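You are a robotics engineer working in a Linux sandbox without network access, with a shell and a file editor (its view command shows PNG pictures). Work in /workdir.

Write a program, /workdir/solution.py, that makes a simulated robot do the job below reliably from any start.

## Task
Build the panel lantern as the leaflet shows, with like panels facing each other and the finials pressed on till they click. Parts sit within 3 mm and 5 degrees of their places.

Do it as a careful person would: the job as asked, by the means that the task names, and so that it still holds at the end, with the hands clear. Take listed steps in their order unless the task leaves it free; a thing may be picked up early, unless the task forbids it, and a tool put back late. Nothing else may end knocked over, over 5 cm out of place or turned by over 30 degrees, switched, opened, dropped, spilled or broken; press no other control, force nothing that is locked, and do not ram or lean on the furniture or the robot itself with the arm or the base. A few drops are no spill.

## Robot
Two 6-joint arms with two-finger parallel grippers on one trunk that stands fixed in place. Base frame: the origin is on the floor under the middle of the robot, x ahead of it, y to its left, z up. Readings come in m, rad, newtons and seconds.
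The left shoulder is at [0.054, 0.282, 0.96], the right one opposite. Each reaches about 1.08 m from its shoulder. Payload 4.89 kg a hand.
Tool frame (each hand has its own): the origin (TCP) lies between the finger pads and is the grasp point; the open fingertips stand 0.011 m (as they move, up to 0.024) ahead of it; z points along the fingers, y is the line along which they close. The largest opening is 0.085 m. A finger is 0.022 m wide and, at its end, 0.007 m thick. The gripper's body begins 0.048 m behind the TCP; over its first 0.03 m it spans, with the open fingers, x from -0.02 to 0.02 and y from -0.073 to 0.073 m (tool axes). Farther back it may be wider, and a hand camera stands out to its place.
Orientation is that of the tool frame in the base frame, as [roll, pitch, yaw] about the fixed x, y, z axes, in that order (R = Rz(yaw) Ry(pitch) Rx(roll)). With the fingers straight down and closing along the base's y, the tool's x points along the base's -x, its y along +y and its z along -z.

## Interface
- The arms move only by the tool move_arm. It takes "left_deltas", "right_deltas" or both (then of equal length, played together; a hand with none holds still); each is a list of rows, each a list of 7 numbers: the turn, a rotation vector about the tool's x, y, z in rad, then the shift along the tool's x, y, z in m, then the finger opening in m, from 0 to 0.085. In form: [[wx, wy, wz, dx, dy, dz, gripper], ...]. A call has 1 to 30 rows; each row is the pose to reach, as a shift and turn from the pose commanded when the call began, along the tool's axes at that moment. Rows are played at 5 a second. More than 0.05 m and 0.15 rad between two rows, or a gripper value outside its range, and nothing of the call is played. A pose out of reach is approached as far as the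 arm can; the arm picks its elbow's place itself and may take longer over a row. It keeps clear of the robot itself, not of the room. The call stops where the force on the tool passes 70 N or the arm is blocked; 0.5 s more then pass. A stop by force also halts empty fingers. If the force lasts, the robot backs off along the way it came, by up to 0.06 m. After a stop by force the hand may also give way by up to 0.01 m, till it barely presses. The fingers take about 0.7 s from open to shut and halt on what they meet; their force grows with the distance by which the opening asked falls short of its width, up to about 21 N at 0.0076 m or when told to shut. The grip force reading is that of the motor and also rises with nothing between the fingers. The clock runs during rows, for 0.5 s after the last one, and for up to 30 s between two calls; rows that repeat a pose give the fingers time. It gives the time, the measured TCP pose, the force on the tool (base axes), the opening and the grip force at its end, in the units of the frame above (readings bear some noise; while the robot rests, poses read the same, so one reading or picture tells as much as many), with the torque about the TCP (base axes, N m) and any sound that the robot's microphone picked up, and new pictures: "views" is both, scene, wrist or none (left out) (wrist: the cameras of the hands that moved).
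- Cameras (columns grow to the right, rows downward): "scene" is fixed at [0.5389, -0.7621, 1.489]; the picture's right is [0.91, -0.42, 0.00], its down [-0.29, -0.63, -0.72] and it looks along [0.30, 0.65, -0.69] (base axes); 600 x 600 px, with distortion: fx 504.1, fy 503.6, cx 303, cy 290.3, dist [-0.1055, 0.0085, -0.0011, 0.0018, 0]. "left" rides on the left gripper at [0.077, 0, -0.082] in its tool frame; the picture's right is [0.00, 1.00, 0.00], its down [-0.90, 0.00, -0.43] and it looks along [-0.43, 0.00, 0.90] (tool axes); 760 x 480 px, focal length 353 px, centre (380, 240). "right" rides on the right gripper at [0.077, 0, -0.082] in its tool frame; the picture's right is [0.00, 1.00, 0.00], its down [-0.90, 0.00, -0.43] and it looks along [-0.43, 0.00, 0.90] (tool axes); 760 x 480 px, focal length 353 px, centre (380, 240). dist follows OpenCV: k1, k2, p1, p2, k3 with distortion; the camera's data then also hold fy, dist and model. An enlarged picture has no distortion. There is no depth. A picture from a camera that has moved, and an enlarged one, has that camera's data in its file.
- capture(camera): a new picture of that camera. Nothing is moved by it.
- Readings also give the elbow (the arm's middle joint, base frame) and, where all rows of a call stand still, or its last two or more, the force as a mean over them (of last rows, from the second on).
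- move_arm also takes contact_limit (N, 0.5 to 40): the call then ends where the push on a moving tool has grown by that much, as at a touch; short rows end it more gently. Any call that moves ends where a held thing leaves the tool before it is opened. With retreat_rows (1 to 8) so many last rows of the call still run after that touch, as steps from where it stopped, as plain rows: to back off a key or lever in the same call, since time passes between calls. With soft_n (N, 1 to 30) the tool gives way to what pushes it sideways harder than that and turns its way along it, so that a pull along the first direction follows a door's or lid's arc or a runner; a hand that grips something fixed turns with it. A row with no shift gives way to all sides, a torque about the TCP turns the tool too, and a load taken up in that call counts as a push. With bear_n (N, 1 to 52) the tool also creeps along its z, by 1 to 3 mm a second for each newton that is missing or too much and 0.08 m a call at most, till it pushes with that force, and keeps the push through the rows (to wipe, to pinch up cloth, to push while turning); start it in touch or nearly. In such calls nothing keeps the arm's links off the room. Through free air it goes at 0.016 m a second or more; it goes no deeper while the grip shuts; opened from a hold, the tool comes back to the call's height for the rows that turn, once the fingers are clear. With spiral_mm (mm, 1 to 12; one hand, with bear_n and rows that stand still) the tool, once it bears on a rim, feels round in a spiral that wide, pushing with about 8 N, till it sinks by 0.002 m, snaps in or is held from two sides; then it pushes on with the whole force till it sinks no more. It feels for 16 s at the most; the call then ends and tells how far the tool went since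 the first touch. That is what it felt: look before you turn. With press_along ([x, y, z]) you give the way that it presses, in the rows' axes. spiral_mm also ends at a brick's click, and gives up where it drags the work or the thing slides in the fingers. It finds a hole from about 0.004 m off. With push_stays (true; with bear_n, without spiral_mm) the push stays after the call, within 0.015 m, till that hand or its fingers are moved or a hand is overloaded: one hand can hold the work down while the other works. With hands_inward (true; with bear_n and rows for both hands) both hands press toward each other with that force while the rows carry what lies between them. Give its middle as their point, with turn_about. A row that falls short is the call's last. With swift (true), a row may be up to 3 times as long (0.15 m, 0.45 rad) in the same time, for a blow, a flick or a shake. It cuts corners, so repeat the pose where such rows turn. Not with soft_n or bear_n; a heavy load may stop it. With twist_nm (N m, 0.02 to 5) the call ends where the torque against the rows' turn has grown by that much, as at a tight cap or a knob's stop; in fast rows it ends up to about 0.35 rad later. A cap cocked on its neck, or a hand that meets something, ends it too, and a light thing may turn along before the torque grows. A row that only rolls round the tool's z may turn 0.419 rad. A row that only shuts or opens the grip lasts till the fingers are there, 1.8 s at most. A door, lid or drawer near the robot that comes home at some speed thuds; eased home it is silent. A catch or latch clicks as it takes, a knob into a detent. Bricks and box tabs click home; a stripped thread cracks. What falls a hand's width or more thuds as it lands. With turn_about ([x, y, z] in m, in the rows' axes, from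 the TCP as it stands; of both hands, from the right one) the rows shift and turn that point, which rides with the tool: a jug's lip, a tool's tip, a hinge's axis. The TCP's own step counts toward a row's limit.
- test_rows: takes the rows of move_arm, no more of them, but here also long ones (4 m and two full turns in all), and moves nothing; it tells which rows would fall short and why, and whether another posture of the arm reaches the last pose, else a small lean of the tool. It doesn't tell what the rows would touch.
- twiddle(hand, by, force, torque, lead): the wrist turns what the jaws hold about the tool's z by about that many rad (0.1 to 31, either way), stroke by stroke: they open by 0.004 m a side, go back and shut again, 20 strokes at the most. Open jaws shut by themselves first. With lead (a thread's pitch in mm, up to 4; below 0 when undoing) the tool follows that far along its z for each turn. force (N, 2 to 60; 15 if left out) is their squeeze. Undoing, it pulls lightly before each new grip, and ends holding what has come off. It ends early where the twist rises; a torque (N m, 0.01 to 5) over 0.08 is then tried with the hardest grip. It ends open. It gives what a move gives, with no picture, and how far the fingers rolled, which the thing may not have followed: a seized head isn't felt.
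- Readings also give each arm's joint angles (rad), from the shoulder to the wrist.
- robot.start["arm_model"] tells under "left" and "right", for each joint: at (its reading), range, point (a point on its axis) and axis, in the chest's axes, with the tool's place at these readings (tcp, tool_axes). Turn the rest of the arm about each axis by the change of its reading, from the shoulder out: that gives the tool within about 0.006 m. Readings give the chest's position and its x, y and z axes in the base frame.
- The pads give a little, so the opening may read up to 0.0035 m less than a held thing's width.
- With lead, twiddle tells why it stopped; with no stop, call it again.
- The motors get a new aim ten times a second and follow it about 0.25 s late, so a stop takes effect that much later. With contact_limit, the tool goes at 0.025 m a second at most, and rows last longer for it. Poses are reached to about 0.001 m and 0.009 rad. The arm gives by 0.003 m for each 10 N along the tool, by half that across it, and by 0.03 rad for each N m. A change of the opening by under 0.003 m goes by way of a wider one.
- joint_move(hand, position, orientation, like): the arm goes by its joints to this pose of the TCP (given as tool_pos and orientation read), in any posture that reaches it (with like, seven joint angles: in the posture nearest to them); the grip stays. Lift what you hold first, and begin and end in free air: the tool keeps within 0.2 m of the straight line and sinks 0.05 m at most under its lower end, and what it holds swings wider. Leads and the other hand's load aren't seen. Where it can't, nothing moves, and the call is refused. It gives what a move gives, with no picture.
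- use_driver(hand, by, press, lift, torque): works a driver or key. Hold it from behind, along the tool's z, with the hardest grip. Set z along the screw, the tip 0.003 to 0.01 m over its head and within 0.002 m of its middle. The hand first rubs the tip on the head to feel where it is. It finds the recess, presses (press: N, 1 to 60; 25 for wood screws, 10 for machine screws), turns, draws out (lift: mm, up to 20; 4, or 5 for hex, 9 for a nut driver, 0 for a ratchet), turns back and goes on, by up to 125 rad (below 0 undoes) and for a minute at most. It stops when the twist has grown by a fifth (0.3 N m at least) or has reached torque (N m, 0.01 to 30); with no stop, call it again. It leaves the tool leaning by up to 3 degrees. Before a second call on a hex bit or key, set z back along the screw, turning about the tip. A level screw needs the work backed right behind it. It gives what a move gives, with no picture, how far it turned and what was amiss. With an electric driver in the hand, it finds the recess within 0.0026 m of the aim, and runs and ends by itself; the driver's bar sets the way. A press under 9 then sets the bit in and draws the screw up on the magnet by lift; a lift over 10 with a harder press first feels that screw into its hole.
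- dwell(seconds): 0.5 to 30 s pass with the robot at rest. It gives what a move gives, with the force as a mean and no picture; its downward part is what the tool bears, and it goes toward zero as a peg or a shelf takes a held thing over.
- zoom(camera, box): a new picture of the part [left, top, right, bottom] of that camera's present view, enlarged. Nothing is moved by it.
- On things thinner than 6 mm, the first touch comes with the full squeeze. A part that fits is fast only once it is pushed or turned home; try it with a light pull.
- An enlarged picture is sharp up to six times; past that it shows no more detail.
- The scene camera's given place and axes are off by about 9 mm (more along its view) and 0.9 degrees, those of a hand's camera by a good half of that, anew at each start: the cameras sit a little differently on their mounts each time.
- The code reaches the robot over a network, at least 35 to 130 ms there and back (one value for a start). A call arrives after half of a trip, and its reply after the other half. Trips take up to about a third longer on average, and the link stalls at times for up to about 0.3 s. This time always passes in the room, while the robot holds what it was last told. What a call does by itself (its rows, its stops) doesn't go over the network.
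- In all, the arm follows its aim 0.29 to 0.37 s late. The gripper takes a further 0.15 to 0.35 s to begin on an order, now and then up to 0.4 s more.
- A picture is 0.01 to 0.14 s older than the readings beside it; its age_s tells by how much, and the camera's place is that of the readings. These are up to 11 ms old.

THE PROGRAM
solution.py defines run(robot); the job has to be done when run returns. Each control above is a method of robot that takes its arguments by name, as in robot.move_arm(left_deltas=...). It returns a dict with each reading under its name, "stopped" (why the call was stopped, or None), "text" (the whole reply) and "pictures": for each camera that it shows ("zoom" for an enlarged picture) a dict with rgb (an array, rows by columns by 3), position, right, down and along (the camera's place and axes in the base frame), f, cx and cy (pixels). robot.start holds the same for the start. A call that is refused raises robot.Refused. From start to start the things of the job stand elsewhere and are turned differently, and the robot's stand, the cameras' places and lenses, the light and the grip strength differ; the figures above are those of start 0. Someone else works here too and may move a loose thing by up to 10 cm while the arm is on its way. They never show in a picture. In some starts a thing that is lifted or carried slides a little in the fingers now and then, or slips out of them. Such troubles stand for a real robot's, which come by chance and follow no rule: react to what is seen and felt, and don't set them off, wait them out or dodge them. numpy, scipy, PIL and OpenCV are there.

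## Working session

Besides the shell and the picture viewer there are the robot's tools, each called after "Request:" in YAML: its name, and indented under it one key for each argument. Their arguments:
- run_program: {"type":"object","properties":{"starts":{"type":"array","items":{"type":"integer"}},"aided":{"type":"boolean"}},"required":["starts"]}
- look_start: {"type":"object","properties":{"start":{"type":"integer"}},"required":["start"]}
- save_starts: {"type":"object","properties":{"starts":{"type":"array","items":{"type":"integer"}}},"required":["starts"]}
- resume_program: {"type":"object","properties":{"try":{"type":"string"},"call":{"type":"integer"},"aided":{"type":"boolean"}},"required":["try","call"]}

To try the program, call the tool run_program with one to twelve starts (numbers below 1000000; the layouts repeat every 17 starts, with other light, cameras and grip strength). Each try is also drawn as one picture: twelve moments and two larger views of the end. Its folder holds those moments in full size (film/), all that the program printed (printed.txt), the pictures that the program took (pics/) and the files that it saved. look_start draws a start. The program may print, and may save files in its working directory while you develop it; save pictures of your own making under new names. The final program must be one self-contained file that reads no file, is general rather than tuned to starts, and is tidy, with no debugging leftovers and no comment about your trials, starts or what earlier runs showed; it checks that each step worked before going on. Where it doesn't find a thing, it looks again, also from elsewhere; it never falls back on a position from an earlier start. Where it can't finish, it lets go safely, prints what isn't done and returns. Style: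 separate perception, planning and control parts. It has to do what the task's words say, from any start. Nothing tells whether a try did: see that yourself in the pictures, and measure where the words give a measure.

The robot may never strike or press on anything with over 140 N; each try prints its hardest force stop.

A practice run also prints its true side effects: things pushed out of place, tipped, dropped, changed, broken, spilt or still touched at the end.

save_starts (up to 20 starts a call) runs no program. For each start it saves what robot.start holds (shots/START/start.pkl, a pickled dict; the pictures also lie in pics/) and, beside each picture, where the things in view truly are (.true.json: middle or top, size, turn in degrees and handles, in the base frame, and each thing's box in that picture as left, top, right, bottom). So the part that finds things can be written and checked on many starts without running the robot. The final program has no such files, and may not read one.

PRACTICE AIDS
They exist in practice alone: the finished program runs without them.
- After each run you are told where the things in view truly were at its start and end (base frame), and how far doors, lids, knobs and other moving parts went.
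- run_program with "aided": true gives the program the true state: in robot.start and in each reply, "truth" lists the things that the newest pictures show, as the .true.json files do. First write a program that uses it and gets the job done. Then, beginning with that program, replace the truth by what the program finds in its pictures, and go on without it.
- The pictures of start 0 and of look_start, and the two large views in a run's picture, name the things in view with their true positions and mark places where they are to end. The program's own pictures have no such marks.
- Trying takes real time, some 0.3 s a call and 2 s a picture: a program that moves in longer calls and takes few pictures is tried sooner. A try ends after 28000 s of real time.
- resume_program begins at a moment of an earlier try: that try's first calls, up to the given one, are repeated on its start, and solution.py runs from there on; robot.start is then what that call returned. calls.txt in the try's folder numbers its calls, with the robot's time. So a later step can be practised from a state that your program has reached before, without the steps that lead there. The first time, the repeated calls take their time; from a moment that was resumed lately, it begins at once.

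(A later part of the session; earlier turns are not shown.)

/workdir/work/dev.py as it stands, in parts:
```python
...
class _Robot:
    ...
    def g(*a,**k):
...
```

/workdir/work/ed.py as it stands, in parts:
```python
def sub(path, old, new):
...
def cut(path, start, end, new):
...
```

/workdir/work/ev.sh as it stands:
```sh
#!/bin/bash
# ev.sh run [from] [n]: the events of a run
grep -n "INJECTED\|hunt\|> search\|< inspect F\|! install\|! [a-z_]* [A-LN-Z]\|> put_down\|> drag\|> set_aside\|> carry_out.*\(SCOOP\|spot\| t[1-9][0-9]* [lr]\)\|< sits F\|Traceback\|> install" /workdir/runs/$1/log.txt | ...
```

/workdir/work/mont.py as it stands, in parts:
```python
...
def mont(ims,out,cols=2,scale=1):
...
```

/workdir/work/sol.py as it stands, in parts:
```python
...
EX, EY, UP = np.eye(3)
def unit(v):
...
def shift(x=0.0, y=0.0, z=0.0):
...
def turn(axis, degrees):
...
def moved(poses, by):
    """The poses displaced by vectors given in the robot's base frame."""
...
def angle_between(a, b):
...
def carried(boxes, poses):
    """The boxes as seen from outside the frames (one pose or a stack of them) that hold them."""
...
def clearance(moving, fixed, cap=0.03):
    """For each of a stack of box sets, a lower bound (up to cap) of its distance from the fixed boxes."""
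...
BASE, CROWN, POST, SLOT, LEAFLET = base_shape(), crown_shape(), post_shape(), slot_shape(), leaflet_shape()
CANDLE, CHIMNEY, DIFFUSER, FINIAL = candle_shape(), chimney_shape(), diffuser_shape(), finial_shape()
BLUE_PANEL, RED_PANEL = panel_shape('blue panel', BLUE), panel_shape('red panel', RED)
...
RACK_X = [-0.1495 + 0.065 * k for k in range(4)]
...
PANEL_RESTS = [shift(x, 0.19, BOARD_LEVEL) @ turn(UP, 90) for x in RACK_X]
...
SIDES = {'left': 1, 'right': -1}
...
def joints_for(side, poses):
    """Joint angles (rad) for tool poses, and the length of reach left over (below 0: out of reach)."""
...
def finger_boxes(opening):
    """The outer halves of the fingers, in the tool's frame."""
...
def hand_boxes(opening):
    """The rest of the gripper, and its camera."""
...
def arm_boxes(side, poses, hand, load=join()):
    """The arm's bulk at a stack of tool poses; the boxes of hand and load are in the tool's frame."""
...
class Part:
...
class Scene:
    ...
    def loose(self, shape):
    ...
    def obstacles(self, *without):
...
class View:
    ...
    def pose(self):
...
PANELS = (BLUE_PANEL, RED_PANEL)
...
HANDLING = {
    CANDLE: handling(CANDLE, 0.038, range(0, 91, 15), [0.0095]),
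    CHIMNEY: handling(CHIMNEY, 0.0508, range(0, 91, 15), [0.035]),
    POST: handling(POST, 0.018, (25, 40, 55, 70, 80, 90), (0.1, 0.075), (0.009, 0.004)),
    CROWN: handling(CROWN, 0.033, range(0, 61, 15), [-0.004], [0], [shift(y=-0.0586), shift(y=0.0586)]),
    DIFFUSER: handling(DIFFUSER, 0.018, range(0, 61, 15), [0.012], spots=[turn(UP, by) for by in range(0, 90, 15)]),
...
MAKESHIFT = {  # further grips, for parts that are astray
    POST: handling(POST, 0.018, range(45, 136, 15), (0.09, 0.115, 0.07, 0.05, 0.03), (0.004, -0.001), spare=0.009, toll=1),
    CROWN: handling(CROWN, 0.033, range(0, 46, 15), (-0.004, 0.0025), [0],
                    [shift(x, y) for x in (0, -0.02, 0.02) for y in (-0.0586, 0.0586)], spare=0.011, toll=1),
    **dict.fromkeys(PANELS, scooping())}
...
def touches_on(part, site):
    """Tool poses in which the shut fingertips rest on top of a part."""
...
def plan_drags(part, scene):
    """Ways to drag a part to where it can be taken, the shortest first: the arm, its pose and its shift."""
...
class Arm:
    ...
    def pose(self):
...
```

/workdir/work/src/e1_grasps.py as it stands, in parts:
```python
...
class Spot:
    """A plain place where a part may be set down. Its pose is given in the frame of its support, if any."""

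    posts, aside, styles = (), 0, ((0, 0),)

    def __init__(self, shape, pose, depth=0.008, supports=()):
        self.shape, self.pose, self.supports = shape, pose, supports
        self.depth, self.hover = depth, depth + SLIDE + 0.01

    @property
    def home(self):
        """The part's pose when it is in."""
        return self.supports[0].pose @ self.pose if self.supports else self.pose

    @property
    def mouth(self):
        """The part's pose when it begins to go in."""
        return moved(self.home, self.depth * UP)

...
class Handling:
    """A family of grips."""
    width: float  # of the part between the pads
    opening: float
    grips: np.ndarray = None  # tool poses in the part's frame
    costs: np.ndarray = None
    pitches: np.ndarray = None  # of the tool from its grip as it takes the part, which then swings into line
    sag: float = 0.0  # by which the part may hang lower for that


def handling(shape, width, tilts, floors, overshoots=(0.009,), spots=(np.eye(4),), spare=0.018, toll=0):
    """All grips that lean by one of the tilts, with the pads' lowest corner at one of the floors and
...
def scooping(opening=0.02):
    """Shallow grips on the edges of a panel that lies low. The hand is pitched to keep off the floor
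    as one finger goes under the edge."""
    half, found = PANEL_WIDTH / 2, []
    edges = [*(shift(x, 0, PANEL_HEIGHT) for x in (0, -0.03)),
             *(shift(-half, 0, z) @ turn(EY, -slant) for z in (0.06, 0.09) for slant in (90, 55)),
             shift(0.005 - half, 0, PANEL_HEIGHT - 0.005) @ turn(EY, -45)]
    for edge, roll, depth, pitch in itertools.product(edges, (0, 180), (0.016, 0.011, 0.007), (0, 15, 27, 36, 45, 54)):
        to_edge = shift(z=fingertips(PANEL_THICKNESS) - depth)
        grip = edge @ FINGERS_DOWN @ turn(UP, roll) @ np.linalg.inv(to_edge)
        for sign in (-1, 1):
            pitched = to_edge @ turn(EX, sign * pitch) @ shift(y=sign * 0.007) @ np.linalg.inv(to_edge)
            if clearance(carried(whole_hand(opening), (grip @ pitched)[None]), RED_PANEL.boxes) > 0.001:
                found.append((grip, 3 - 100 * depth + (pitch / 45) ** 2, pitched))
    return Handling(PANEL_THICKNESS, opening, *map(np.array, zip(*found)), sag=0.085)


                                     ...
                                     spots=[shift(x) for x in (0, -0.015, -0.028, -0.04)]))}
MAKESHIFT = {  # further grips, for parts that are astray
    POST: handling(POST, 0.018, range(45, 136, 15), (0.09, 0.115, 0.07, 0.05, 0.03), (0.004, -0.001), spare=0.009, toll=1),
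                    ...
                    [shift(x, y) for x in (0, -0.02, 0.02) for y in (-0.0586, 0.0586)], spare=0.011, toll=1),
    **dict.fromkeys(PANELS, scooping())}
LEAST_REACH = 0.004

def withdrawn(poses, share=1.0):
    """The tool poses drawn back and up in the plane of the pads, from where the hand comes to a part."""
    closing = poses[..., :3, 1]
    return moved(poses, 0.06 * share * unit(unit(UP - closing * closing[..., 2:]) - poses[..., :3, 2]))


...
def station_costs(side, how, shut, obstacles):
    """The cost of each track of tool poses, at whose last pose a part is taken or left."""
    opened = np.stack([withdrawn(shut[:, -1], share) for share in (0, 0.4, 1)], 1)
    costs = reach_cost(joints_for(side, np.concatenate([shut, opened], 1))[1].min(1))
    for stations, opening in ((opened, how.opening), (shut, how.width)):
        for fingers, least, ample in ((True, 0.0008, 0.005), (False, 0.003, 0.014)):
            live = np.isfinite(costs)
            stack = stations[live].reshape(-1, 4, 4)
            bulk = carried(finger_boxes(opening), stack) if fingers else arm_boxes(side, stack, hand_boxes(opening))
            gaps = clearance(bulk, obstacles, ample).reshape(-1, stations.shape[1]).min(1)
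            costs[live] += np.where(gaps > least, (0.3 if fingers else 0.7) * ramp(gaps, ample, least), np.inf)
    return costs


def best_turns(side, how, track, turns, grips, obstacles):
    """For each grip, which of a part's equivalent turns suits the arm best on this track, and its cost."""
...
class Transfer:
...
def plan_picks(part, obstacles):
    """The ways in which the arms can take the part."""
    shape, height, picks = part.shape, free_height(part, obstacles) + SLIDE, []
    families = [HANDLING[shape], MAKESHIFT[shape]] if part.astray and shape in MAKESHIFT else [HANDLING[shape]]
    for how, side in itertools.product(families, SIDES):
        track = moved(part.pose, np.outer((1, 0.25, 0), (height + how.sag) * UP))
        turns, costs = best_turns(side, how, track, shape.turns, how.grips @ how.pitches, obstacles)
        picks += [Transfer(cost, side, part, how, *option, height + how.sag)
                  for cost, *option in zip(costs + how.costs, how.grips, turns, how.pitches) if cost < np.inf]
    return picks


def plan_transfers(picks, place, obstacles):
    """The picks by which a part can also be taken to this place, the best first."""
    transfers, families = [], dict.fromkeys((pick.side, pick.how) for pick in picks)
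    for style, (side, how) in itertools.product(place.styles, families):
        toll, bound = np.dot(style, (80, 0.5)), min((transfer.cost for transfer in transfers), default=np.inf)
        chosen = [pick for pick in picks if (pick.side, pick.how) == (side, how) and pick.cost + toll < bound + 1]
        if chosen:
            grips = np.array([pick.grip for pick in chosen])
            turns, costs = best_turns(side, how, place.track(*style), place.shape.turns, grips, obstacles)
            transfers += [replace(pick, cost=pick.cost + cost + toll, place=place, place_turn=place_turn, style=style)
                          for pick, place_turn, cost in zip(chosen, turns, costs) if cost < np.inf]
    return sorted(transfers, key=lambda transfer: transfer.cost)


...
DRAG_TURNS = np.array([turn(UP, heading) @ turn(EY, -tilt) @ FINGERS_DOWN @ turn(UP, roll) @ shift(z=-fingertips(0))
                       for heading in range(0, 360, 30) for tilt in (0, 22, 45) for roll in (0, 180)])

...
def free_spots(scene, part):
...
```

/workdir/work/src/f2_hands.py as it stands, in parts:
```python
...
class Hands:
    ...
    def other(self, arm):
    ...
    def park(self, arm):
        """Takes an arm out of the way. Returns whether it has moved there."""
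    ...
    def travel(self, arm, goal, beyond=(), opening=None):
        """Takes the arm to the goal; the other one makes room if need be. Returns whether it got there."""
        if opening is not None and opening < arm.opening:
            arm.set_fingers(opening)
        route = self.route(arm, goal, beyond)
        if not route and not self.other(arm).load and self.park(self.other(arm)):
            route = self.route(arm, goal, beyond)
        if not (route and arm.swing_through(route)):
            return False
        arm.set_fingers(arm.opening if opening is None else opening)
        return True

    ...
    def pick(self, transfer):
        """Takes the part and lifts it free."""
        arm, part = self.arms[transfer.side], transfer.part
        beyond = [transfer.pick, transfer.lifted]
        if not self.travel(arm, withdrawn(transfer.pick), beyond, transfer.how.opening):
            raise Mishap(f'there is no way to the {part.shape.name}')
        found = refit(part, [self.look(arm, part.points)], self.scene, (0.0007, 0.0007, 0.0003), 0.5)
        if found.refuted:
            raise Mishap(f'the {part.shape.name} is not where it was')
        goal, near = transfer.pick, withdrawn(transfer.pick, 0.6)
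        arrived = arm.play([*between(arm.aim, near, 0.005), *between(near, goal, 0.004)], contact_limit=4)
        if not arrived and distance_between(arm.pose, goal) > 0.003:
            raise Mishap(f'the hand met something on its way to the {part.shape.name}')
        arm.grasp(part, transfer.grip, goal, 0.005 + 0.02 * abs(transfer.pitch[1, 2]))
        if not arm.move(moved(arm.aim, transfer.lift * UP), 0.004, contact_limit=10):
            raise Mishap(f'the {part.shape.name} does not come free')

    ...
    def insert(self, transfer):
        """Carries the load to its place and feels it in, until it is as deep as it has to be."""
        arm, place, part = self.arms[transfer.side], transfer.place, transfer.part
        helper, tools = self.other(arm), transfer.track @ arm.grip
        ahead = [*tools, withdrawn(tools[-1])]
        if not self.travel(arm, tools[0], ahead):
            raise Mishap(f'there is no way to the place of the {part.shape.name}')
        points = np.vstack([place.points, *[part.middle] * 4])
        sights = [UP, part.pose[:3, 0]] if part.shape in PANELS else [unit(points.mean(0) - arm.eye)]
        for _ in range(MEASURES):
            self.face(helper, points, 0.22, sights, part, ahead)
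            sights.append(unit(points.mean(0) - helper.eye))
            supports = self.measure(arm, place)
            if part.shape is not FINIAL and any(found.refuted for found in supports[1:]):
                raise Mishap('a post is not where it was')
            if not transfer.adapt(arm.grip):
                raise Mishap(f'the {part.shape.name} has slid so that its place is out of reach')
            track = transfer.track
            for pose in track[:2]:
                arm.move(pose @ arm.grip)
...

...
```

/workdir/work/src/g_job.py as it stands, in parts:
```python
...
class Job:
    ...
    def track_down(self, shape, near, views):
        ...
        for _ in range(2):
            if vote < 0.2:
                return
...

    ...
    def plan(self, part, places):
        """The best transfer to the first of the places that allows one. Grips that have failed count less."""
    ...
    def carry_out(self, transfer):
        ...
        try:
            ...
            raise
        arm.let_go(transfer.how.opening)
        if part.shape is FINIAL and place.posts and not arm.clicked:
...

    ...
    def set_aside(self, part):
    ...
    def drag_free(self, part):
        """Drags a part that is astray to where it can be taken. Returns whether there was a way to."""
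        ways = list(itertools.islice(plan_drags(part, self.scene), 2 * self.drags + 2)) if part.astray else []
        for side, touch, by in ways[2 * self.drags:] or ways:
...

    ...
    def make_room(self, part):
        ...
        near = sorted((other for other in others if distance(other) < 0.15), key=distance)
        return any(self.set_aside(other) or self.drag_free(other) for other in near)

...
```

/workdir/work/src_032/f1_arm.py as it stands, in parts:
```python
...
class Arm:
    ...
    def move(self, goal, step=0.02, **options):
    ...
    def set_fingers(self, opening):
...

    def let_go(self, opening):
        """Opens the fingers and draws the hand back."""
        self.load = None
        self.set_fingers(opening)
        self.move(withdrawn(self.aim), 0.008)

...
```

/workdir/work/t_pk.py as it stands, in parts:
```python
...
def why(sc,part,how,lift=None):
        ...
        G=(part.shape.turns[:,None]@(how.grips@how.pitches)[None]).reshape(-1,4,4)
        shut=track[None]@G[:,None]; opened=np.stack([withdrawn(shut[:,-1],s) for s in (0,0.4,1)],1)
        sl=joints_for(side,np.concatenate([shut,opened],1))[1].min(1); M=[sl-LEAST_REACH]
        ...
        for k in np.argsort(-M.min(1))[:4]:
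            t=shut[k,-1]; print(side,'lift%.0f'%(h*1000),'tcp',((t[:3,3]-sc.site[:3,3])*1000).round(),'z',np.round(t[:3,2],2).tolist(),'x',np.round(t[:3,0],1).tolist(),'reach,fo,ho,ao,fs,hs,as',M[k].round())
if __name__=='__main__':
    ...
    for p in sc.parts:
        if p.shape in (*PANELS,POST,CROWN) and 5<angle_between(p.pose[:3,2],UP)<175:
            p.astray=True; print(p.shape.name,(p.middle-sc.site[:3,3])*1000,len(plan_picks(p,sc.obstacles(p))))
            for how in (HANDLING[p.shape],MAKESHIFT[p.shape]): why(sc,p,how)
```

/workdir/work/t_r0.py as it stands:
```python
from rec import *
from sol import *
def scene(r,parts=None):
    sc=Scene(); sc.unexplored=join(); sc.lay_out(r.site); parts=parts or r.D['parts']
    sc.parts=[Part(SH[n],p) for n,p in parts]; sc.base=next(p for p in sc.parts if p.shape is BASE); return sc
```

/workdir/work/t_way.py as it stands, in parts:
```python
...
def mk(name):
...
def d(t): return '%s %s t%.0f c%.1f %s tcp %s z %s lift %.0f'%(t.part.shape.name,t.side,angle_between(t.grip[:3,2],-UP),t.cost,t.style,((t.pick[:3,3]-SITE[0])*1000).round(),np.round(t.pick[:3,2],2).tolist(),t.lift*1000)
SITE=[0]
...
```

```bash
cd /workdir/work; python3 - <<'E'
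from ed import *
sub('g_job.py',"if vote < 0.2:","if vote < 0.1:")
sub('f2_hands.py',"""        if not route and not self.other(arm).load and self.park(self.other(arm)):
            route = self.route(arm, goal, beyond)
""","""        for mover in (self.other(arm), arm, self.other(arm)):
            if not route and (mover is arm or not mover.load) and self.park(mover):
                route = self.route(arm, goal, beyond)
""")
sub('f2_hands.py','"""Takes the arm to the goal; the other one makes room if need be. Returns whether it got there."""','"""Takes the arm to the goal; the arms make room for each other if need be. Returns whether it got there."""')
E
python3 build.py; for s in 300 308 301 306; do echo == $s; W=150 ./ev.sh 033_start$s 5 40 | grep -v "no straight\|> install" | head -24; done
python3 - <<'E'
import cv2
from mont import mont
ims=[cv2.imread(f'../runs/033_start{s}/film.png')[600:,120:520] for s in (300,308,301,306)]
mont(ims,'m.png',4)
E
```

```text
== 300
185: 206.8 INJECTED drop of post row 13 of 22
190: 216.7 > search post 4
197: 227.1 hunt 0 post@[127 3 -26] t91 [22, 23] vote 0.24 T [1.6 -0.9 -1.2] t90
204: 254.7 hunt 1 post@[128 0 -27] t91 [22, 23, 24, 25, 26] vote 0.35 T [0.2 1.5 0.1] t90
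214: 254.7 ! install ('the post slipped out of the fingers')
374: 427.8 > set_aside post@[128 2 -28] t90
376: 427.8 > drag_free post@[128 2 -28] t90
392: 437.4 > set_aside post@[128 2 -28] t90
394: 437.4 > drag_free post@[128 2 -28] t90
410: 443.5 > set_aside post@[128 2 -28] t90
412: 443.5 > drag_free post@[128 2 -28] t90
428: 450.7 > set_aside post@[128 2 -28] t90
430: 450.7 > drag_free post@[128 2 -28] t90
446: 457.6 > set_aside post@[128 2 -28] t90
448: 457.6 > drag_free post@[128 2 -28] t90
464: 464.4 > set_aside post@[128 2 -28] t90
466: 464.4 > drag_free post@[128 2 -28] t90
482: 471.0 > set_aside post@[128 2 -28] t90
484: 471.0 > drag_free post@[128 2 -28] t90
500: 478.0 > set_aside post@[128 2 -28] t90
502: 478.0 > drag_free post@[128 2 -28] t90
== 308
69: 75.4 > carry_out candle@[-136 83 -2] t1 right t30 c0.6 (0, 0)
128: 129.2 > carry_out chimney@[-232 -428 -13] t90 right t45 c0.6 (0, 0)
449: 426.0 INJECTED drop of blue panel row 2 of 11
466: 440.7 < inspect False
467: 440.7 > search blue panel 1
473: 448.4 hunt 0 blue panel@[-7 195 -0] t91 [54, 55] vote 0.94 T [2.9 -1.2 -1.1] t90
480: 464.9 hunt 1 blue panel@[-3 198 -2] t91 [54, 55, 56, 57, 58] vote 1.11 T [-1.1 -4.2 1 ] t90
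486: 464.9 ! install ('the blue panel slipped out of the fingers')
502: 481.2 > set_aside blue panel@[-4 195 -3] t90
503: 481.2 > carry_out blue panel@[-4 195 -3] t90 left t90^ c4.5 (0, 0) SCOOP 45 to spot [-19 130 27]
514: 502.2 INJECTED drop of blue panel row 8 of 21
531: 519.7 < inspect False
543: 526.4 < inspect False
544: 526.4 > search blue panel 1
550: 537.8 hunt 2 blue panel@[82 199 -15] t89 [66, 67] vote 0.65 T [2.2 -3.8 0.5] t90
557: 554.2 hunt 3 blue panel@[82 199 -15] t90 [66, 67, 68, 69, 70] vote 0.91 T [2.1 -3.8 0.8] t90
564: 554.2 ! install ('the blue panel slipped out of the fingers')
580: 570.2 > set_aside blue panel@[84 197 -16] t90
581: 570.2 > carry_out blue panel@[84 197 -16] t90 left t90^ c5.0 (0, 0) SCOOP 45 to spot [-19 190 -26]
649: 638.4 > carry_out blue panel@[-21 189 33] t1 left t15^ c1.3 (0, 0)
882: 853.6 INJECTED drop of crown row 8 of 10
901: 870.7 ! install ('the crown slipped out of the fingers')
1201:1177.4 < inspect False
1202:1177.4 > search finial 2
== 301
64: 68.8 > set_aside finial@[-55 130 -13] t0
65: 68.8 > carry_out finial@[-55 130 -13] t0 right t45^ c1.9 (0, 0) to spot [-135 0 -26]
87: 102.8 < inspect False
88: 102.8 > search finial 4
172: 183.8 > carry_out chimney@[-222 -436 -12] t90 right t45 c0.4 (0, 0)
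295: 312.9 INJECTED drop of post row 11 of 13
314: 331.9 ! install ('the post slipped out of the fingers')
495: 522.7 INJECTED drop of blue panel row 2 of 14
500: 530.1 > search blue panel 2
507: 541.2 hunt 0 blue panel@[16 182 35] t34 [59, 60] vote 0.49 T [-3.7 -2.4 9.3] t35
514: 555.1 hunt 1 blue panel@[10 180 49] t35 [59, 60, 61, 62, 63] vote 0.44 T [1.9 -0.2 -4.4] t35
520: 555.1 ! install ('the blue panel slipped out of the fingers')
535: 573.5 > set_aside blue panel@[12 180 43] t35
537: 573.5 > drag_free blue panel@[12 180 43] t35
538: 573.5 > drag
546: 590.4 > search blue panel 2
553: 597.3 hunt 2 blue panel@[17 175 33] t94 [66, 67] vote 0.07 T [-4.6 4.8 11.1] t35
559: 608.7 hunt 3 blue panel@[14 180 40] t32 [68, 69] vote 0.63 T [-1.7 -0.6 4.6] t35
566: 623.8 hunt 4 blue panel@[10 179 46] t36 [68, 69, 70, 71, 72] vote 0.46 T [2.3 0.8 -1.6] t35
587: 644.2 > set_aside blue panel@[10 180 45] t36
589: 644.2 > drag_free blue panel@[10 180 45] t36
590: 644.2 > drag
598: 665.2 > search blue panel 2
605: 677.5 hunt 5 blue panel@[15 186 38] t81 [75, 76] vote 0.21 T [-3.1 -5.9 6.4] t35
== 306
64: 64.6 < inspect False
65: 64.6 > search candle 1
78: 79.6 ! install ('the candle is not where it was')
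88: 86.4 > carry_out candle@[-215 179 -9] t25 left t30 c0.7 (0, 0)
147: 139.3 > carry_out chimney@[-212 -474 -13] t90 right t45 c0.7 (0, 0)
216: 218.0 INJECTED drop of post row 4 of 21
233: 236.5 < inspect False
234: 236.5 > search post 4
240: 244.7 hunt 0 post@[-124 285 48] t23 [30, 31] vote 0.49 T [7.1 14.7 17.1] t26
247: 263.1 hunt 1 post@[-122 286 49] t23 [30, 31, 32, 33, 34] vote 0.28 T [5.9 14 16.1] t26
262: 289.0 hunt 2 post@[-76 339 45] t79 [32, 33, 34, 35, 36, 37] vote 0.10 T [-2.9 -37.7 14.5] t5
276: 306.4 hunt 3 post@[-108 286 84] t37 [38, 39] vote 0.44 T [-8.6 14 -18.5] t26
283: 321.8 hunt 4 post@[-115 288 51] t18 [38, 39, 40, 41, 42] vote 0.24 T [-1.1 12.2 14.3] t26
298: 346.7 hunt 5 post@[-120 289 49] t157 [40, 41, 42, 43, 44, 45] vote 0.21 T [4 11.3 16.9] t26
308: 346.7 ! install ('the post slipped out of the fingers')
320: 376.5 > set_aside post@[-125 301 48] t154
321: 376.5 > carry_out post@[-125 301 48] t154 left t60^ c4.7 (0, 0) to spot [-150 300 -24]
629: 712.9 INJECTED drop of blue panel row 4 of 15
634: 720.7 > search blue panel 2
641: 730.0 hunt 6 blue panel@[-19 193 -3] t93 [78, 79] vote 0.88 T [2.1 2.3 1 ] t90
648: 746.5 hunt 7 blue panel@[-18 194 -3] t88 [78, 79, 80, 81, 82] vote 0.91 T [2 1 1.6] t90
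659: 769.6 hunt 8 blue panel@[-23 193 -1] t88 [80, 81, 82, 83, 84, 85] vote 0.94 T [6.9 1.7 -1 ] t90
669: 788.6 hunt 9 blue panel@[-19 194 4] t94 [86, 87] vote 0.91 T [2.2 0.5 -5.1] t90
676: 805.9 hunt 10 blue panel@[-19 194 -3] t89 [86, 87, 88, 89, 90] vote 0.84 T [2.2 1 1 ] t90
```

View /workdir/work/m.png

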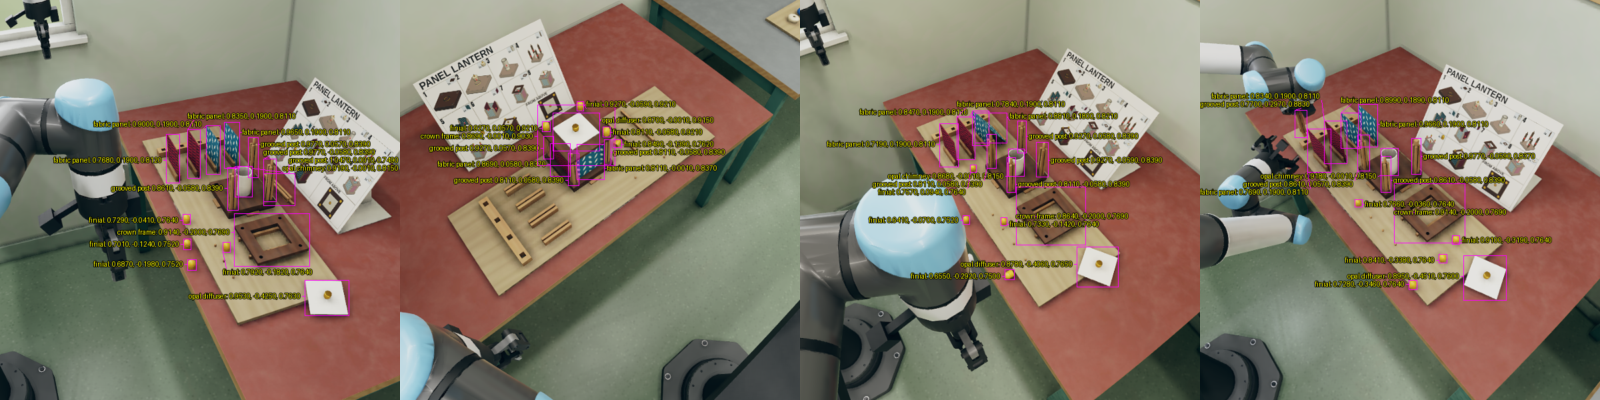

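```bash
cd /workdir/work; python3 - <<'E'
s=open('t_pk.py').read()
s=s.replace("if p.shape in (*PANELS,POST,CROWN) and 5<angle_between(p.pose[:3,2],UP)<175:","if p.shape in HANDLING and 5<angle_between(p.pose[:3,2],UP)<175:").replace("for how in (HANDLING[p.shape],MAKESHIFT[p.shape]): why(sc,p,how)","for how in filter(None,(HANDLING[p.shape],MAKESHIFT.get(p.shape))): why(sc,p,how)").replace("[:4]:","[:6:2]:").replace("'reach,fo,ho,ao,fs,hs,as',","")
open('t_pk.py','w').write(s)
E
echo "reach,fo,ho,ao,fs,hs,as"; python3 t_pk.py 033_start301; python3 t_pk.py 033_start308;  python3 t_pk.py 033_start300
```

```text
reach,fo,ho,ao,fs,hs,as
finial [-214.2 -291.7  -27.4] 21
left lift33 tcp [-221. -292.   -8.] z [0.23, 0.01, -0.97] x [1.0, 0.0, 0.2] [29.  6. 27. 27.  5. 27. 27.]
left lift33 tcp [-225. -292.  -10.] z [0.47, 0.02, -0.88] x [-0.9, -0.0, -0.5] [62.  4. 27. 27.  2. 27. 27.]
left lift33 tcp [-215. -287.   -8.] z [-0.02, -0.26, -0.97] x [1.0, 0.0, -0.0] [41.  2. 20. 27.  2. 20. 27.]
right lift33 tcp [-215. -292.   -7.] z [-0.03, -0.0, -1.0] x [-1.0, -0.0, 0.0] [230.   7.  27.  27.   7.  27.  27.]
right lift33 tcp [-209. -292.   -8.] z [-0.29, -0.01, -0.96] x [-1.0, -0.0, 0.3] [217.   5.  26.  27.   4.  23.  27.]
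right lift33 tcp [-225. -292.  -10.] z [0.47, 0.02, -0.88] x [-0.9, -0.0, -0.5] [110.   4.  27.  27.   2.  27.  27.]
blue panel [ 11.9 180.   43.1] 0
left lift48 tcp [-31. 136. 104.] z [0.56, 0.26, -0.79] x [0.1, -1.0, -0.2] [173.   4.   7.  27.  -4.   7.  27.]
left lift48 tcp [-31. 132. 104.] z [0.5, 0.5, -0.71] x [0.3, -0.9, -0.4] [137.   4.   4.  27.  -4.   4.  27.]
left lift48 tcp [-31. 148. 104.] z [0.56, 0.26, -0.79] x [0.1, -1.0, -0.2] [178.   4.   4.  27.  -4.   4.  27.]
right lift48 tcp [-31. 136. 104.] z [0.56, 0.26, -0.79] x [0.1, -1.0, -0.2] [86.  4.  7. 27. -4.  7. 27.]
right lift48 tcp [-31. 132. 104.] z [0.5, 0.5, -0.71] x [0.3, -0.9, -0.4] [109.   4.   4.  27.  -4.   4.  27.]
right lift48 tcp [-31. 148. 104.] z [0.56, 0.26, -0.79] x [0.1, -1.0, -0.2] [79.  4.  4. 27. -4.  4. 27.]
left lift133 tcp [ 13. 243.  54.] z [0.33, -0.82, -0.47] x [-0.5, -0.6, 0.7] [105.  -3.   0.  27.  10.   1.  27.]
left lift133 tcp [ 12. 246.  56.] z [0.33, -0.82, -0.47] x [0.5, 0.6, -0.7] [105.  -3.   4.  27.  10.   3.  27.]
left lift133 tcp [ 15. 239.  51.] z [0.33, -0.82, -0.47] x [0.5, 0.6, -0.7] [105.  -3.  -4.  27.  10.  -1.  27.]
right lift133 tcp [-38. 150. 102.] z [0.58, -0.0, -0.82] x [0.0, 1.0, 0.0] [34. -2.  3. 27. -4.  8. 27.]
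right lift133 tcp [-38. 180. 102.] z [0.58, -0.0, -0.82] x [-0.0, -1.0, -0.0] [14. -2.  3. 27. -4.  8. 27.]
right lift133 tcp [-38. 180. 102.] z [0.58, -0.0, -0.82] x [0.0, 1.0, 0.0] [14. -2.  3. 27. -4.  8. 27.]
finial [ -19.7 -139.2  -16.4] 0
left lift33 tcp [ -29. -144.    1.] z [0.49, 0.14, -0.86] x [-0.3, 1.0, -0.0] [26. -5.  4. 14. -2.  2. 14.]
left lift33 tcp [ -24. -142.    3.] z [0.26, 0.06, -0.96] x [0.3, -1.0, 0.0] [-6. -3. 10. 22. -1.  8. 22.]
left lift33 tcp [ -23. -142.   -2.] z [0.26, 0.06, -0.96] x [0.3, -1.0, 0.0] [-6. -4. 10. 18. -3.  8. 18.]
right lift33 tcp [ -19. -140.    4.] z [0.01, -0.02, -1.0] x [0.3, -1.0, 0.0] [77. -1. -1. 27.  0. -1. 27.]
right lift33 tcp [ -18. -146.    3.] z [-0.07, 0.23, -0.97] x [0.3, -0.9, -0.2] [77. -3. 24. 27. -2. 22. 27.]
right lift33 tcp [ -19. -141.   -2.] z [0.01, -0.02, -1.0] x [0.3, -1.0, 0.0] [78. -3. -1. 27. -0. -1. 27.]
diffuser [  33.1 -423.8  -14.7] 52
left lift33 tcp [  25. -418.    6.] z [0.56, -0.57, -0.61] x [-0.3, 0.5, -0.8] [-150.   12.   -6.   27.   11.   -6.   27.]
left lift33 tcp [  23. -420.    6.] z [0.71, -0.4, -0.58] x [0.4, -0.4, 0.8] [-156.   13.   24.   21.   11.   22.   21.]
left lift33 tcp [  28. -416.    7.] z [0.37, -0.68, -0.63] x [0.2, -0.6, 0.8] [-158.   12.   25.   27.   13.   24.   27.]
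right lift33 tcp [  33. -432.    8.] z [0.03, 0.43, -0.9] x [0.1, 0.9, 0.4] [22. 17. 27. 27. 16. 27. 27.]
right lift33 tcp [  31. -415.    7.] z [0.15, -0.75, -0.64] x [0.1, -0.6, 0.8] [48. 15. 26. 27. 15. 26. 27.]
right lift33 tcp [  32. -432.    8.] z [0.1, 0.41, -0.91] x [0.3, 0.8, 0.4] [41. 15. 27. 27. 15. 27. 27.]
post [127.9   1.5 -28.4] 0
left lift33 tcp [111. -30. -29.] z [1.0, 0.09, 0.01] x [-0.1, 1.0, 0.0] [-103.  -23.  -63. -124.  -14.  -61. -109.]
left lift33 tcp [116. -30. -29.] z [1.0, 0.09, 0.01] x [0.1, -1.0, -0.0] [-107.  -23.  -62. -125.  -14.  -60. -108.]
left lift33 tcp [109.  -5. -29.] z [1.0, 0.09, 0.01] x [0.1, -1.0, -0.0] [ -89.  -23.  -62. -132.  -14.  -61. -114.]
right lift33 tcp [132. -42. -16.] z [-0.06, 0.76, -0.64] x [0.1, -0.6, -0.8] [-103.   -1.   -9.   27.   -2.   -9.   27.]
right lift33 tcp [132. -42. -19.] z [-0.06, 0.76, -0.64] x [-0.1, 0.6, 0.8] [-103.   -5.    2.   27.   -6.    6.   27.]
right lift33 tcp [132. -43. -20.] z [-0.08, 0.9, -0.42] x [-0.0, 0.4, 0.9] [-105.   -2.   -4.   23.   -3.   -4.   23.]
left lift33 tcp [122.  61. -11.] z [0.07, -0.7, -0.71] x [-0.1, 0.7, -0.7] [-62.   0.  -5. -12.   2.  -5. -12.]
left lift33 tcp [122.  61. -15.] z [0.07, -0.7, -0.71] x [0.1, -0.7, 0.7] [-62.  -2.  -4. -16.  -2.   4. -16.]
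left lift33 tcp [124.  41. -11.] z [0.07, -0.7, -0.71] x [-0.1, 0.7, -0.7] [-68.   2. -10. -11.   2.  -9. -11.]
right lift33 tcp [133. -57. -11.] z [-0.05, 0.71, -0.71] x [0.1, -0.7, -0.7] [-102.    2.    7.   27.    2.    7.   27.]
right lift33 tcp [133. -57. -15.] z [-0.05, 0.71, -0.71] x [-0.1, 0.7, 0.7] [-102.   -2.    9.   27.   -2.   12.   27.]
right lift33 tcp [131. -32. -11.] z [-0.05, 0.71, -0.71] x [0.1, -0.7, -0.7] [-104.    2.    0.   27.    2.    0.   27.]
```

```bash
cd /workdir/work; grep -n "withdrawn\|let_go" src/*.py | cut -c1-170; python3 - <<'E'
from ed import *
sub('e1_grasps.py',"""    sag: float = 0.0  # by which the part may hang lower for that
""","""    sag: float = 0.0  # by which the part may hang lower for that
    rise: float = 1.0  # how far up the empty hand goes for each length that it is drawn back
""")
sub('e1_grasps.py',"sag=0.085)","sag=0.085, rise=0)")
sub('e1_grasps.py',"def withdrawn(poses, share=1.0):","def withdrawn(poses, share=1.0, rise=1.0):")
sub('e1_grasps.py',"unit(unit(UP - closing","unit(rise * unit(UP - closing")
sub('e1_grasps.py',"withdrawn(shut[:, -1], share) for","withdrawn(shut[:, -1], share, how.rise) for")
sub('e1_grasps.py',"""    @property
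    def lifted(self):""","""    def approach(self, share=1.0):
        return withdrawn(self.pick, share, self.how.rise)

    @property
    def lifted(self):""")
sub('f2_hands.py',"self.travel(arm, withdrawn(transfer.pick), beyond","self.travel(arm, transfer.approach(), beyond")
sub('f2_hands.py',"transfer.pick, withdrawn(transfer.pick, 0.6)","transfer.pick, transfer.approach(0.6)")
sub('f2_hands.py',"withdrawn(tools[-1])]","withdrawn(tools[-1], rise=transfer.how.rise)]")
sub('f1_arm.py',"def let_go(self, opening):","def let_go(self, how):")
sub('f1_arm.py',"""        self.set_fingers(opening)
        self.move(withdrawn(self.aim), 0.008)""","""        self.set_fingers(how.opening)
        self.move(withdrawn(self.aim, rise=how.rise), 0.008)""")
s=open('src/g_job.py').read().replace("let_go(transfer.how.opening)","let_go(transfer.how)"); open('src/g_job.py','w').write(s)
cut('e1_grasps.py',"    families = [HANDLING[shape], MAKESHIFT","\n\ndef plan_transfers","""    for how in filter(None, (HANDLING[shape], MAKESHIFT.get(shape))):
        track = moved(part.pose, np.outer((1, 0.25, 0), (height + how.sag) * UP))
        for side in SIDES:
            turns, costs = best_turns(side, how, track, shape.turns, how.grips @ how.pitches, obstacles)
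            picks += [Transfer(cost, side, part, how, *option, height + how.sag)
                      for cost, *option in zip(costs + how.costs, how.grips, turns, how.pitches) if cost < np.inf]
        if picks and not part.astray:
            break
    return picks
""")
sub('e1_grasps.py',"""    **dict.fromkeys(PANELS, scooping())}""","""    FINIAL: handling(FINIAL, 0.0248, [0], [-0.005], [0.005], [shift(z=0.0124) @ turn(EX, 90)], spare=0.011, toll=3),
    **dict.fromkeys(PANELS, scooping())}""")
sub('e1_grasps.py',"# further grips, for parts that are astray","# further grips, for parts that are astray or hemmed in")
sub('e1_grasps.py',"for tilt in (0, 22, 45) for roll","for tilt in (0, 22, 45, 62) for roll")
sub('g_job.py',"2 * self.drags + 2)) if part.astray else []","2 * self.drags + 2))")
sub('g_job.py',"Drags a part that is astray to","Drags a part to")
sub('g_job.py',"return any(self.set_aside(other) or self.drag_free(other) for other in near)","return any(self.set_aside(other) or ((other.astray or other is part) and self.drag_free(other))\n                   for other in near)")
s=open('t_pk.py').read().replace("withdrawn(shut[:,-1],s)","withdrawn(shut[:,-1],s,how.rise)"); open('t_pk.py','w').write(s)
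E
python3 build.py; sed -n '/^def plan_picks/,/^def plan_transfers/p' src/e1_grasps.py
cat > t_tent.py <<'E'
from t_way import *
r,sc,j=mk('033_start301'); SITE[0]=sc.site[:3,3]
keep=[p for p in sc.parts if p.shape not in PANELS]
for k,dr in ((3,-1),(2,1),(2,-1),(1,1),(1,-1),(0,1)):
    out=[]
    for dy in (-20,-10,0,12):
        p=Part(BLUE_PANEL,sc.site@shift(RACK_X[k],0.19+dy/1000,-0.0055)@turn(EY,dr*33.5)@turn(UP,90),True)
        sc.parts=keep+[Part(RED_PANEL,sc.site@PANEL_RESTS[i]) for i in range(4) if i!=k]+[p]
        n=len(plan_picks(p,sc.obstacles(p))); t=j.plan(p,free_spots(sc,p)) if n else None
        out.append((n,t and '%.1f'%t.cost))
    print(k,dr,out)
E
time python3 t_tent.py
```

```text
src/e1_grasps.py:180:def withdrawn(poses, share=1.0):
src/e1_grasps.py:192:    opened = np.stack([withdrawn(shut[:, -1], share) for share in (0, 0.4, 1)], 1)
src/e1_grasps.py:311:        tracks = np.stack([withdrawn(moved(touches, by)), *(moved(touches, step) for step in steps)], 1)
src/f1_arm.py:122:    def let_go(self, opening):
src/f1_arm.py:126:        self.move(withdrawn(self.aim), 0.008)
src/f2_hands.py:79:        if not self.travel(arm, withdrawn(transfer.pick), beyond, transfer.how.opening):
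src/f2_hands.py:84:        goal, near = transfer.pick, withdrawn(transfer.pick, 0.6)
src/f2_hands.py:95:        if not self.travel(arm, withdrawn(touch), [touch, moved(touch, by)], 0.0):
src/f2_hands.py:100:        arm.move(withdrawn(arm.aim), 0.008)
src/f2_hands.py:121:        ahead = [*tools, withdrawn(tools[-1])]
src/g_job.py:171:        arm.let_go(transfer.how.opening)
src/g_job.py:185:        arm.let_go(transfer.how.opening)
def plan_picks(part, obstacles):
    """The ways in which the arms can take the part."""
    shape, height, picks = part.shape, free_height(part, obstacles) + SLIDE, []
    for how in filter(None, (HANDLING[shape], MAKESHIFT.get(shape))):
        track = moved(part.pose, np.outer((1, 0.25, 0), (height + how.sag) * UP))
        for side in SIDES:
            turns, costs = best_turns(side, how, track, shape.turns, how.grips @ how.pitches, obstacles)
            picks += [Transfer(cost, side, part, how, *option, height + how.sag)
                      for cost, *option in zip(costs + how.costs, how.grips, turns, how.pitches) if cost < np.inf]
        if picks and not part.astray:
            break
    return picks


def plan_transfers(picks, place, obstacles):
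3 -1 [(0, None), (4, '3.7'), (6, '2.5'), (16, '1.9')]
2 1 [(6, '2.9'), (12, '2.6'), (16, '2.6'), (41, '2.7')]
2 -1 [(12, '4.0'), (14, '3.7'), (12, '2.5'), (18, '1.9')]
1 1 [(9, '2.9'), (24, '4.0'), (28, '2.7'), (58, '2.2')]
1 -1 [(70, '1.8'), (54, '2.1'), (37, '2.4'), (38, '1.9')]
0 1 [(94, '2.6'), (100, '3.7'), (91, '2.4'), (110, '1.9')]
real	0m29.029s
user	0m27.958s
sys	0m1.259s
```

```bash
cd /workdir/work; cat > t_x.py <<'E'
from t_way import *
import time
def opts(sc,j,p):
    t0=time.time(); n=len(plan_picks(p,sc.obstacles(p))); t=j.plan(p,free_spots(sc,p)) if n else None
    dr=None if t else next(plan_drags(p,sc),None)
    print(p.shape.name,((p.middle-sc.site[:3,3])*1000).round(),n,t and d(t),dr and (dr[0],((dr[1][:3,3]-sc.site[:3,3])*1000).round(),np.round(dr[1][:3,2],1).tolist(),dr[2]*1000),'%.0fs'%(time.time()-t0))
if __name__=='__main__':
    r,sc,j=mk('033_start308'); SITE[0]=sc.site[:3,3]
    for p in sc.loose(FINIAL): opts(sc,j,p); print(next(plan_drags(p,sc),[0,0,0])[2]*1000)
    r,sc,j=mk('033_start300'); SITE[0]=sc.site[:3,3]
    p=sc.loose(POST)[0]; p.astray=True; opts(sc,j,p)
    for dy in (0,0.1,-0.2):
        for q in sc.parts: q.pose=moved(q.pose,(-0.05*(dy==0),dy,0))
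        sc.site=moved(sc.site,(-0.05*(dy==0),dy,0)); SITE[0]=sc.site[:3,3]; opts(sc,j,p)
E
python3 t_x.py
```

```text
finial [ -20. -139.  -16.] 0 None ('left', array([ -39., -145.,   17.]), [0.7, 0.0, -0.7], array([-51.9,  30. ,   0. ])) 5s
[-51.9  30.    0. ]
post [128.   2. -28.] 0 None None 2s
post [128.   2. -28.] 0 None None 2s
post [128.   2. -28.] 0 None None 2s
post [128.   2. -28.] 0 None None 2s
```

```bash
cd /workdir/work; python3 t_pk.py 033_start308 | tail -7; python3 - <<'E'
from t_way import *
print(len(MAKESHIFT[FINIAL].grips), MAKESHIFT[FINIAL].grips.round(3))
r,sc,j=mk('033_start300')
for q in sc.parts: q.pose=moved(q.pose,(-0.05,0,0))
sc.site=moved(sc.site,(-0.05,0,0)); p=sc.loose(POST)[0]; p.astray=True
ob=sc.obstacles(p); T=touches_on(p,sc.site)
print([ (q.shape.name,((q.middle-sc.site[:3,3])*1000).round()) for q in sc.loose(LEAFLET)], (p.points-sc.site[:3,3])[[0,7]]*1000)
for side in SIDES:
    sl=joints_for(side,T)[1]; g=clearance(arm_boxes(side,T,hand_boxes(0)),ob); f=clearance(carried(finger_boxes(0),T),ob)
    m=np.minimum(np.minimum(sl-0.004,g-0.003),f-0.0008); 
    for k in np.argsort(-m)[:3]: print(side,((T[k,:3,3]-sc.site[:3,3])*1000).round(),np.round(T[k,:3,2],2).tolist(),np.array([sl[k],g[k],f[k]])*1000)
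for dy in (0.06,0.09,0.12,0.16,0.22,-0.06,-0.09,-0.12,-0.16,-0.22):
    print(dy,len(plan_picks(replace(p,pose=moved(p.pose,(0,dy,0))),ob)),end='; ')
E
```

```text
right lift33 tcp [ -19. -141.   -2.] z [0.01, -0.02, -1.0] x [0.3, -1.0, 0.0] [78. -3. -1. 27. -0. -1. 27.]
left lift33 tcp [ -24. -140.    1.] z [0.26, 0.06, -0.96] x [-0.9, -0.3, -0.3] [-4. -8. -2. 20. -6. -0. 20.]
left lift33 tcp [ -28. -142.   -1.] z [0.49, 0.14, -0.86] x [0.8, 0.3, 0.5] [26. -9.  8. 12. -8.  9. 12.]
left lift33 tcp [ -32. -143.   -4.] z [0.68, 0.2, -0.7] x [0.7, 0.2, 0.7] [ 41. -10.   5.  27. -11.   5.  27.]
right lift33 tcp [ -24. -140.    1.] z [0.26, 0.06, -0.96] x [-0.9, -0.3, -0.3] [149.  -8.  -2.  27.  -6.  -0.  27.]
right lift33 tcp [ -20. -139.    2.] z [0.01, -0.02, -1.0] x [-1.0, -0.3, -0.0] [ 77.  -8. -10.  27.  -3.  -7.  27.]
right lift33 tcp [ -15. -138.    1.] z [-0.24, -0.1, -0.97] x [-0.9, -0.3, 0.3] [ -4.  -8. -19.   4.  -5.  -6.   4.]
2 [[[-1.  0.  0.  0.]
  [ 0.  0.  1. -0.]
  [ 0.  1. -0.  0.]
  [ 0.  0.  0.  1.]]

 [[ 1.  0.  0.  0.]
  [ 0. -0.  1. -0.]
  [ 0. -1. -0.  0.]
  [ 0.  0.  0.  1.]]]
[('leaflet', array([188., -23., 101.]))] [[129.5  83.  -19.2]
 [126.4 -79.9 -37.5]]
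left [115.  82.   2.] [-0.0, -0.88, -0.47] [-8.6  4.4 10.2]
left [116.  82.   2.] [-0.0, -0.88, -0.47] [-9.6  5.4 10.2]
left [121.  68.   7.] [0.32, -0.19, -0.93] [ 14.6 -11.3  18.9]
right [120.  -2.   7.] [0.32, 0.19, -0.93] [ -8.3 -10.9  18.9]
right [123. -39.   7.] [0.19, 0.32, -0.93] [-13.   -9.8  16.9]
right [123. -39.   7.] [0.19, 0.32, -0.93] [-13.   -9.8  16.9]
0.06 0; 0.09 0; 0.12 0; 0.16 3; 0.22 8; -0.06 0; -0.09 0; -0.12 0; -0.16 0; -0.22 0; 
```

```bash
cd /workdir/work; python3 - <<'E'
from ed import *
sub('e1_grasps.py',"handling(FINIAL, 0.0248, [0], [-0.005], [0.005], [shift(z=0.0124) @ turn(EX, 90)], spare=0.011, toll=3)","handling(FINIAL, 0.02, range(50, 131, 10), (0.003, -0.001, -0.005), (0.005, 0.002), spare=0.009, toll=3)")
sub('e1_grasps.py',"(0, 22, 45, 62)","(0, 22, 45, 60, 74)")
E
python3 build.py; python3 t_x.py; W=170 ./ev.sh 033_start306 32 60 | grep -v "> install"; sed -n '248,262p' ../runs/033_start306/log.txt | sed 's/  */ /g' | cut -c1-150 | grep fit
```

```text
finial [ -20. -139.  -16.] 12 finial right t80 c5.2 (0, 0) tcp [ -19. -140.    2.] z [-0.04, 0.15, -0.99] lift 33 None 2s
[12. -0.  0.]
post [128.   2. -28.] 0 None None 3s
post [128.   2. -28.] 0 None None 3s
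post [128.   2. -28.] 0 None None 3s
post [128.   2. -28.] 0 None None 3s
648: 746.5 hunt 7 blue panel@[-18 194 -3] t88 [78, 79, 80, 81, 82] vote 0.91 T [2 1 1.6] t90
659: 769.6 hunt 8 blue panel@[-23 193 -1] t88 [80, 81, 82, 83, 84, 85] vote 0.94 T [6.9 1.7 -1 ] t90
669: 788.6 hunt 9 blue panel@[-19 194 4] t94 [86, 87] vote 0.91 T [2.2 0.5 -5.1] t90
676: 805.9 hunt 10 blue panel@[-19 194 -3] t89 [86, 87, 88, 89, 90] vote 0.84 T [2.2 1 1 ] t90
682: 805.9 ! install ('the blue panel slipped out of the fingers')
697: 822.7 > set_aside blue panel@[-15 195 -3] t90
698: 822.7 > carry_out blue panel@[-15 195 -3] t90 left t90^ c5.2 (0, 0) SCOOP 54 to spot [-20 130 26]
751: 893.5 ! install ('the blue panel no straight')
766: 905.3 > carry_out blue panel@[-19 189 28] t90 left t71^ c10.3 (0.07, 3.2)
949:1050.5 > put_down blue panel@[27 1 208] t8 left t71^ c10.3 (0.07, 3.2)
1135:1222.4 ! install ('the blue panel does not go in')
1161:1248.4 INJECTED drop of blue panel row 13 of 15
1177:1264.8 < inspect False
1178:1264.8 > search blue panel 2
1185:1274.6 hunt 11 blue panel@[25 34 53] t23 [128, 129] vote 0.29 T [1.1 4 3.6] t156
1192:1292.2 hunt 12 blue panel@[26 35 56] t23 [128, 129, 130, 131, 132] vote 0.27 T [0.5 2.5 0.4] t156
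1198:1292.2 ! install ('the blue panel slipped out of the fingers')
1213:1310.7 > set_aside blue panel@[28 37 55] t23
1214:1310.7 > carry_out blue panel@[28 37 55] t23 left t45 c1.1 (0, 0) to spot [-20 190 -26]
1261:1363.3 ! install ('the blue panel no straight')
1276:1370.3 > carry_out blue panel@[-21 189 34] t1 left t65 c10.7 (0.07, 3.2)
1346:1435.6 > put_down blue panel@[26 2 207] t8 left t65 c10.7 (0.07, 3.2)
1476:1565.2 ! install ('the blue panel has slid so that its place is out of reach')
1499:1584.4 < inspect False
1500:1584.4 > search post 1
1506:1592.2 hunt 13 post@[21 85 74] t34 [159, 160] vote 0.49 T [-16.1 -26.1 -17.1] t45
1513:1609.4 hunt 14 post@[6 60 58] t45 [159, 160, 161, 162, 163] vote 0.26 T [-1.5 -0.9 -1.4] t45
1525:1609.4 > set_aside post@[6 59 56] t45
1526:1609.4 > carry_out post@[6 59 56] t45 left t40^ c2.7 (0, 0) to spot [-150 300 -24]
1543:1665.9 ! measure RuntimeError('dev time cap')
1544:1665.9 ! insert RuntimeError('dev time cap')
1545:1665.9 ! carry_out RuntimeError('dev time cap')
1546:1665.9 ! set_aside RuntimeError('dev time cap')
1547:1665.9 ! install RuntimeError('dev time cap')
1548:1665.9 Traceback (most recent call last):
 263.1 fit 162 post [30, 31, 32, 33, 34] 0.35/804 mid [-127.2 292.1 46.4] d0 [-11.2 8.9 -1. ] dR [4.4 6.3 6.3] tilt26.2 TRUE-fit [10.8 7.7 19. ] t26
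 263.1 fit 163 post [30, 31, 32, 33, 34] 0.36/912 mid [-127.3 293. 46.4] d0 [-0.4 1.8 -0.1] dR [ 0.7 0.2 -0.1] tilt26.1 TRUE-fit [10.8 6.8 19.1] t26
 263.1 fit 164 post [30, 31, 32, 33, 34] 0.38/864 mid [-130.7 290.4 49.2] d0 [-18.6 16.5 2.4] dR [ 2.1 5.4 -16.5] tilt27.1 TRUE-fit [14.3 9.4 16.2] t2
 263.1 fit 165 post [30, 31, 32, 33, 34] 0.40/913 mid [-131.4 291.8 47.3] d0 [-0.4 3.4 -2.2] dR [ 1.4 -0.3 -0.5] tilt26.6 TRUE-fit [15. 8. 18.2] t26
 263.1 fit 166 post [30, 31, 32, 33, 34] 0.40/836 mid [-127.2 295.1 45.4] d0 [ 3.3 0.4 -5.9] dR [10.9 7.9 9.8] tilt154.1 TRUE-fit [10.8 4.7 20.1] t26
 263.1 fit 167 post [30, 31, 32, 33, 34] 0.39/840 mid [-126.9 295.1 45.5] d0 [0.2 0.3 0.2] dR [0.2 0.1 1. ] tilt154.1 TRUE-fit [10.5 4.7 19.9] t26
 263.1 fit 168 post [30, 31, 32, 33, 34] 0.47/760 mid [-123.1 292.1 48.8] d0 [ 8.9 -10.5 -2.7] dR [ 4. 4.9 -21.3] tilt153.7 TRUE-fit [ 6.7 7.7 16.7] t
 263.1 fit 169 post [30, 31, 32, 33, 34] 0.47/756 mid [-123. 292.2 49.1] d0 [ 0.1 -0.1 0.3] dR [ 0. -0. -0.1] tilt153.7 TRUE-fit [ 6.6 7.6 16.4] t26
 289.0 hunt 2 post@[-76. 339. 45.] t79 [32, 33, 34, 35, 36, 37] vote 0.10 TRUE-fit [ -2.9 -37.7 14.5] t5
```

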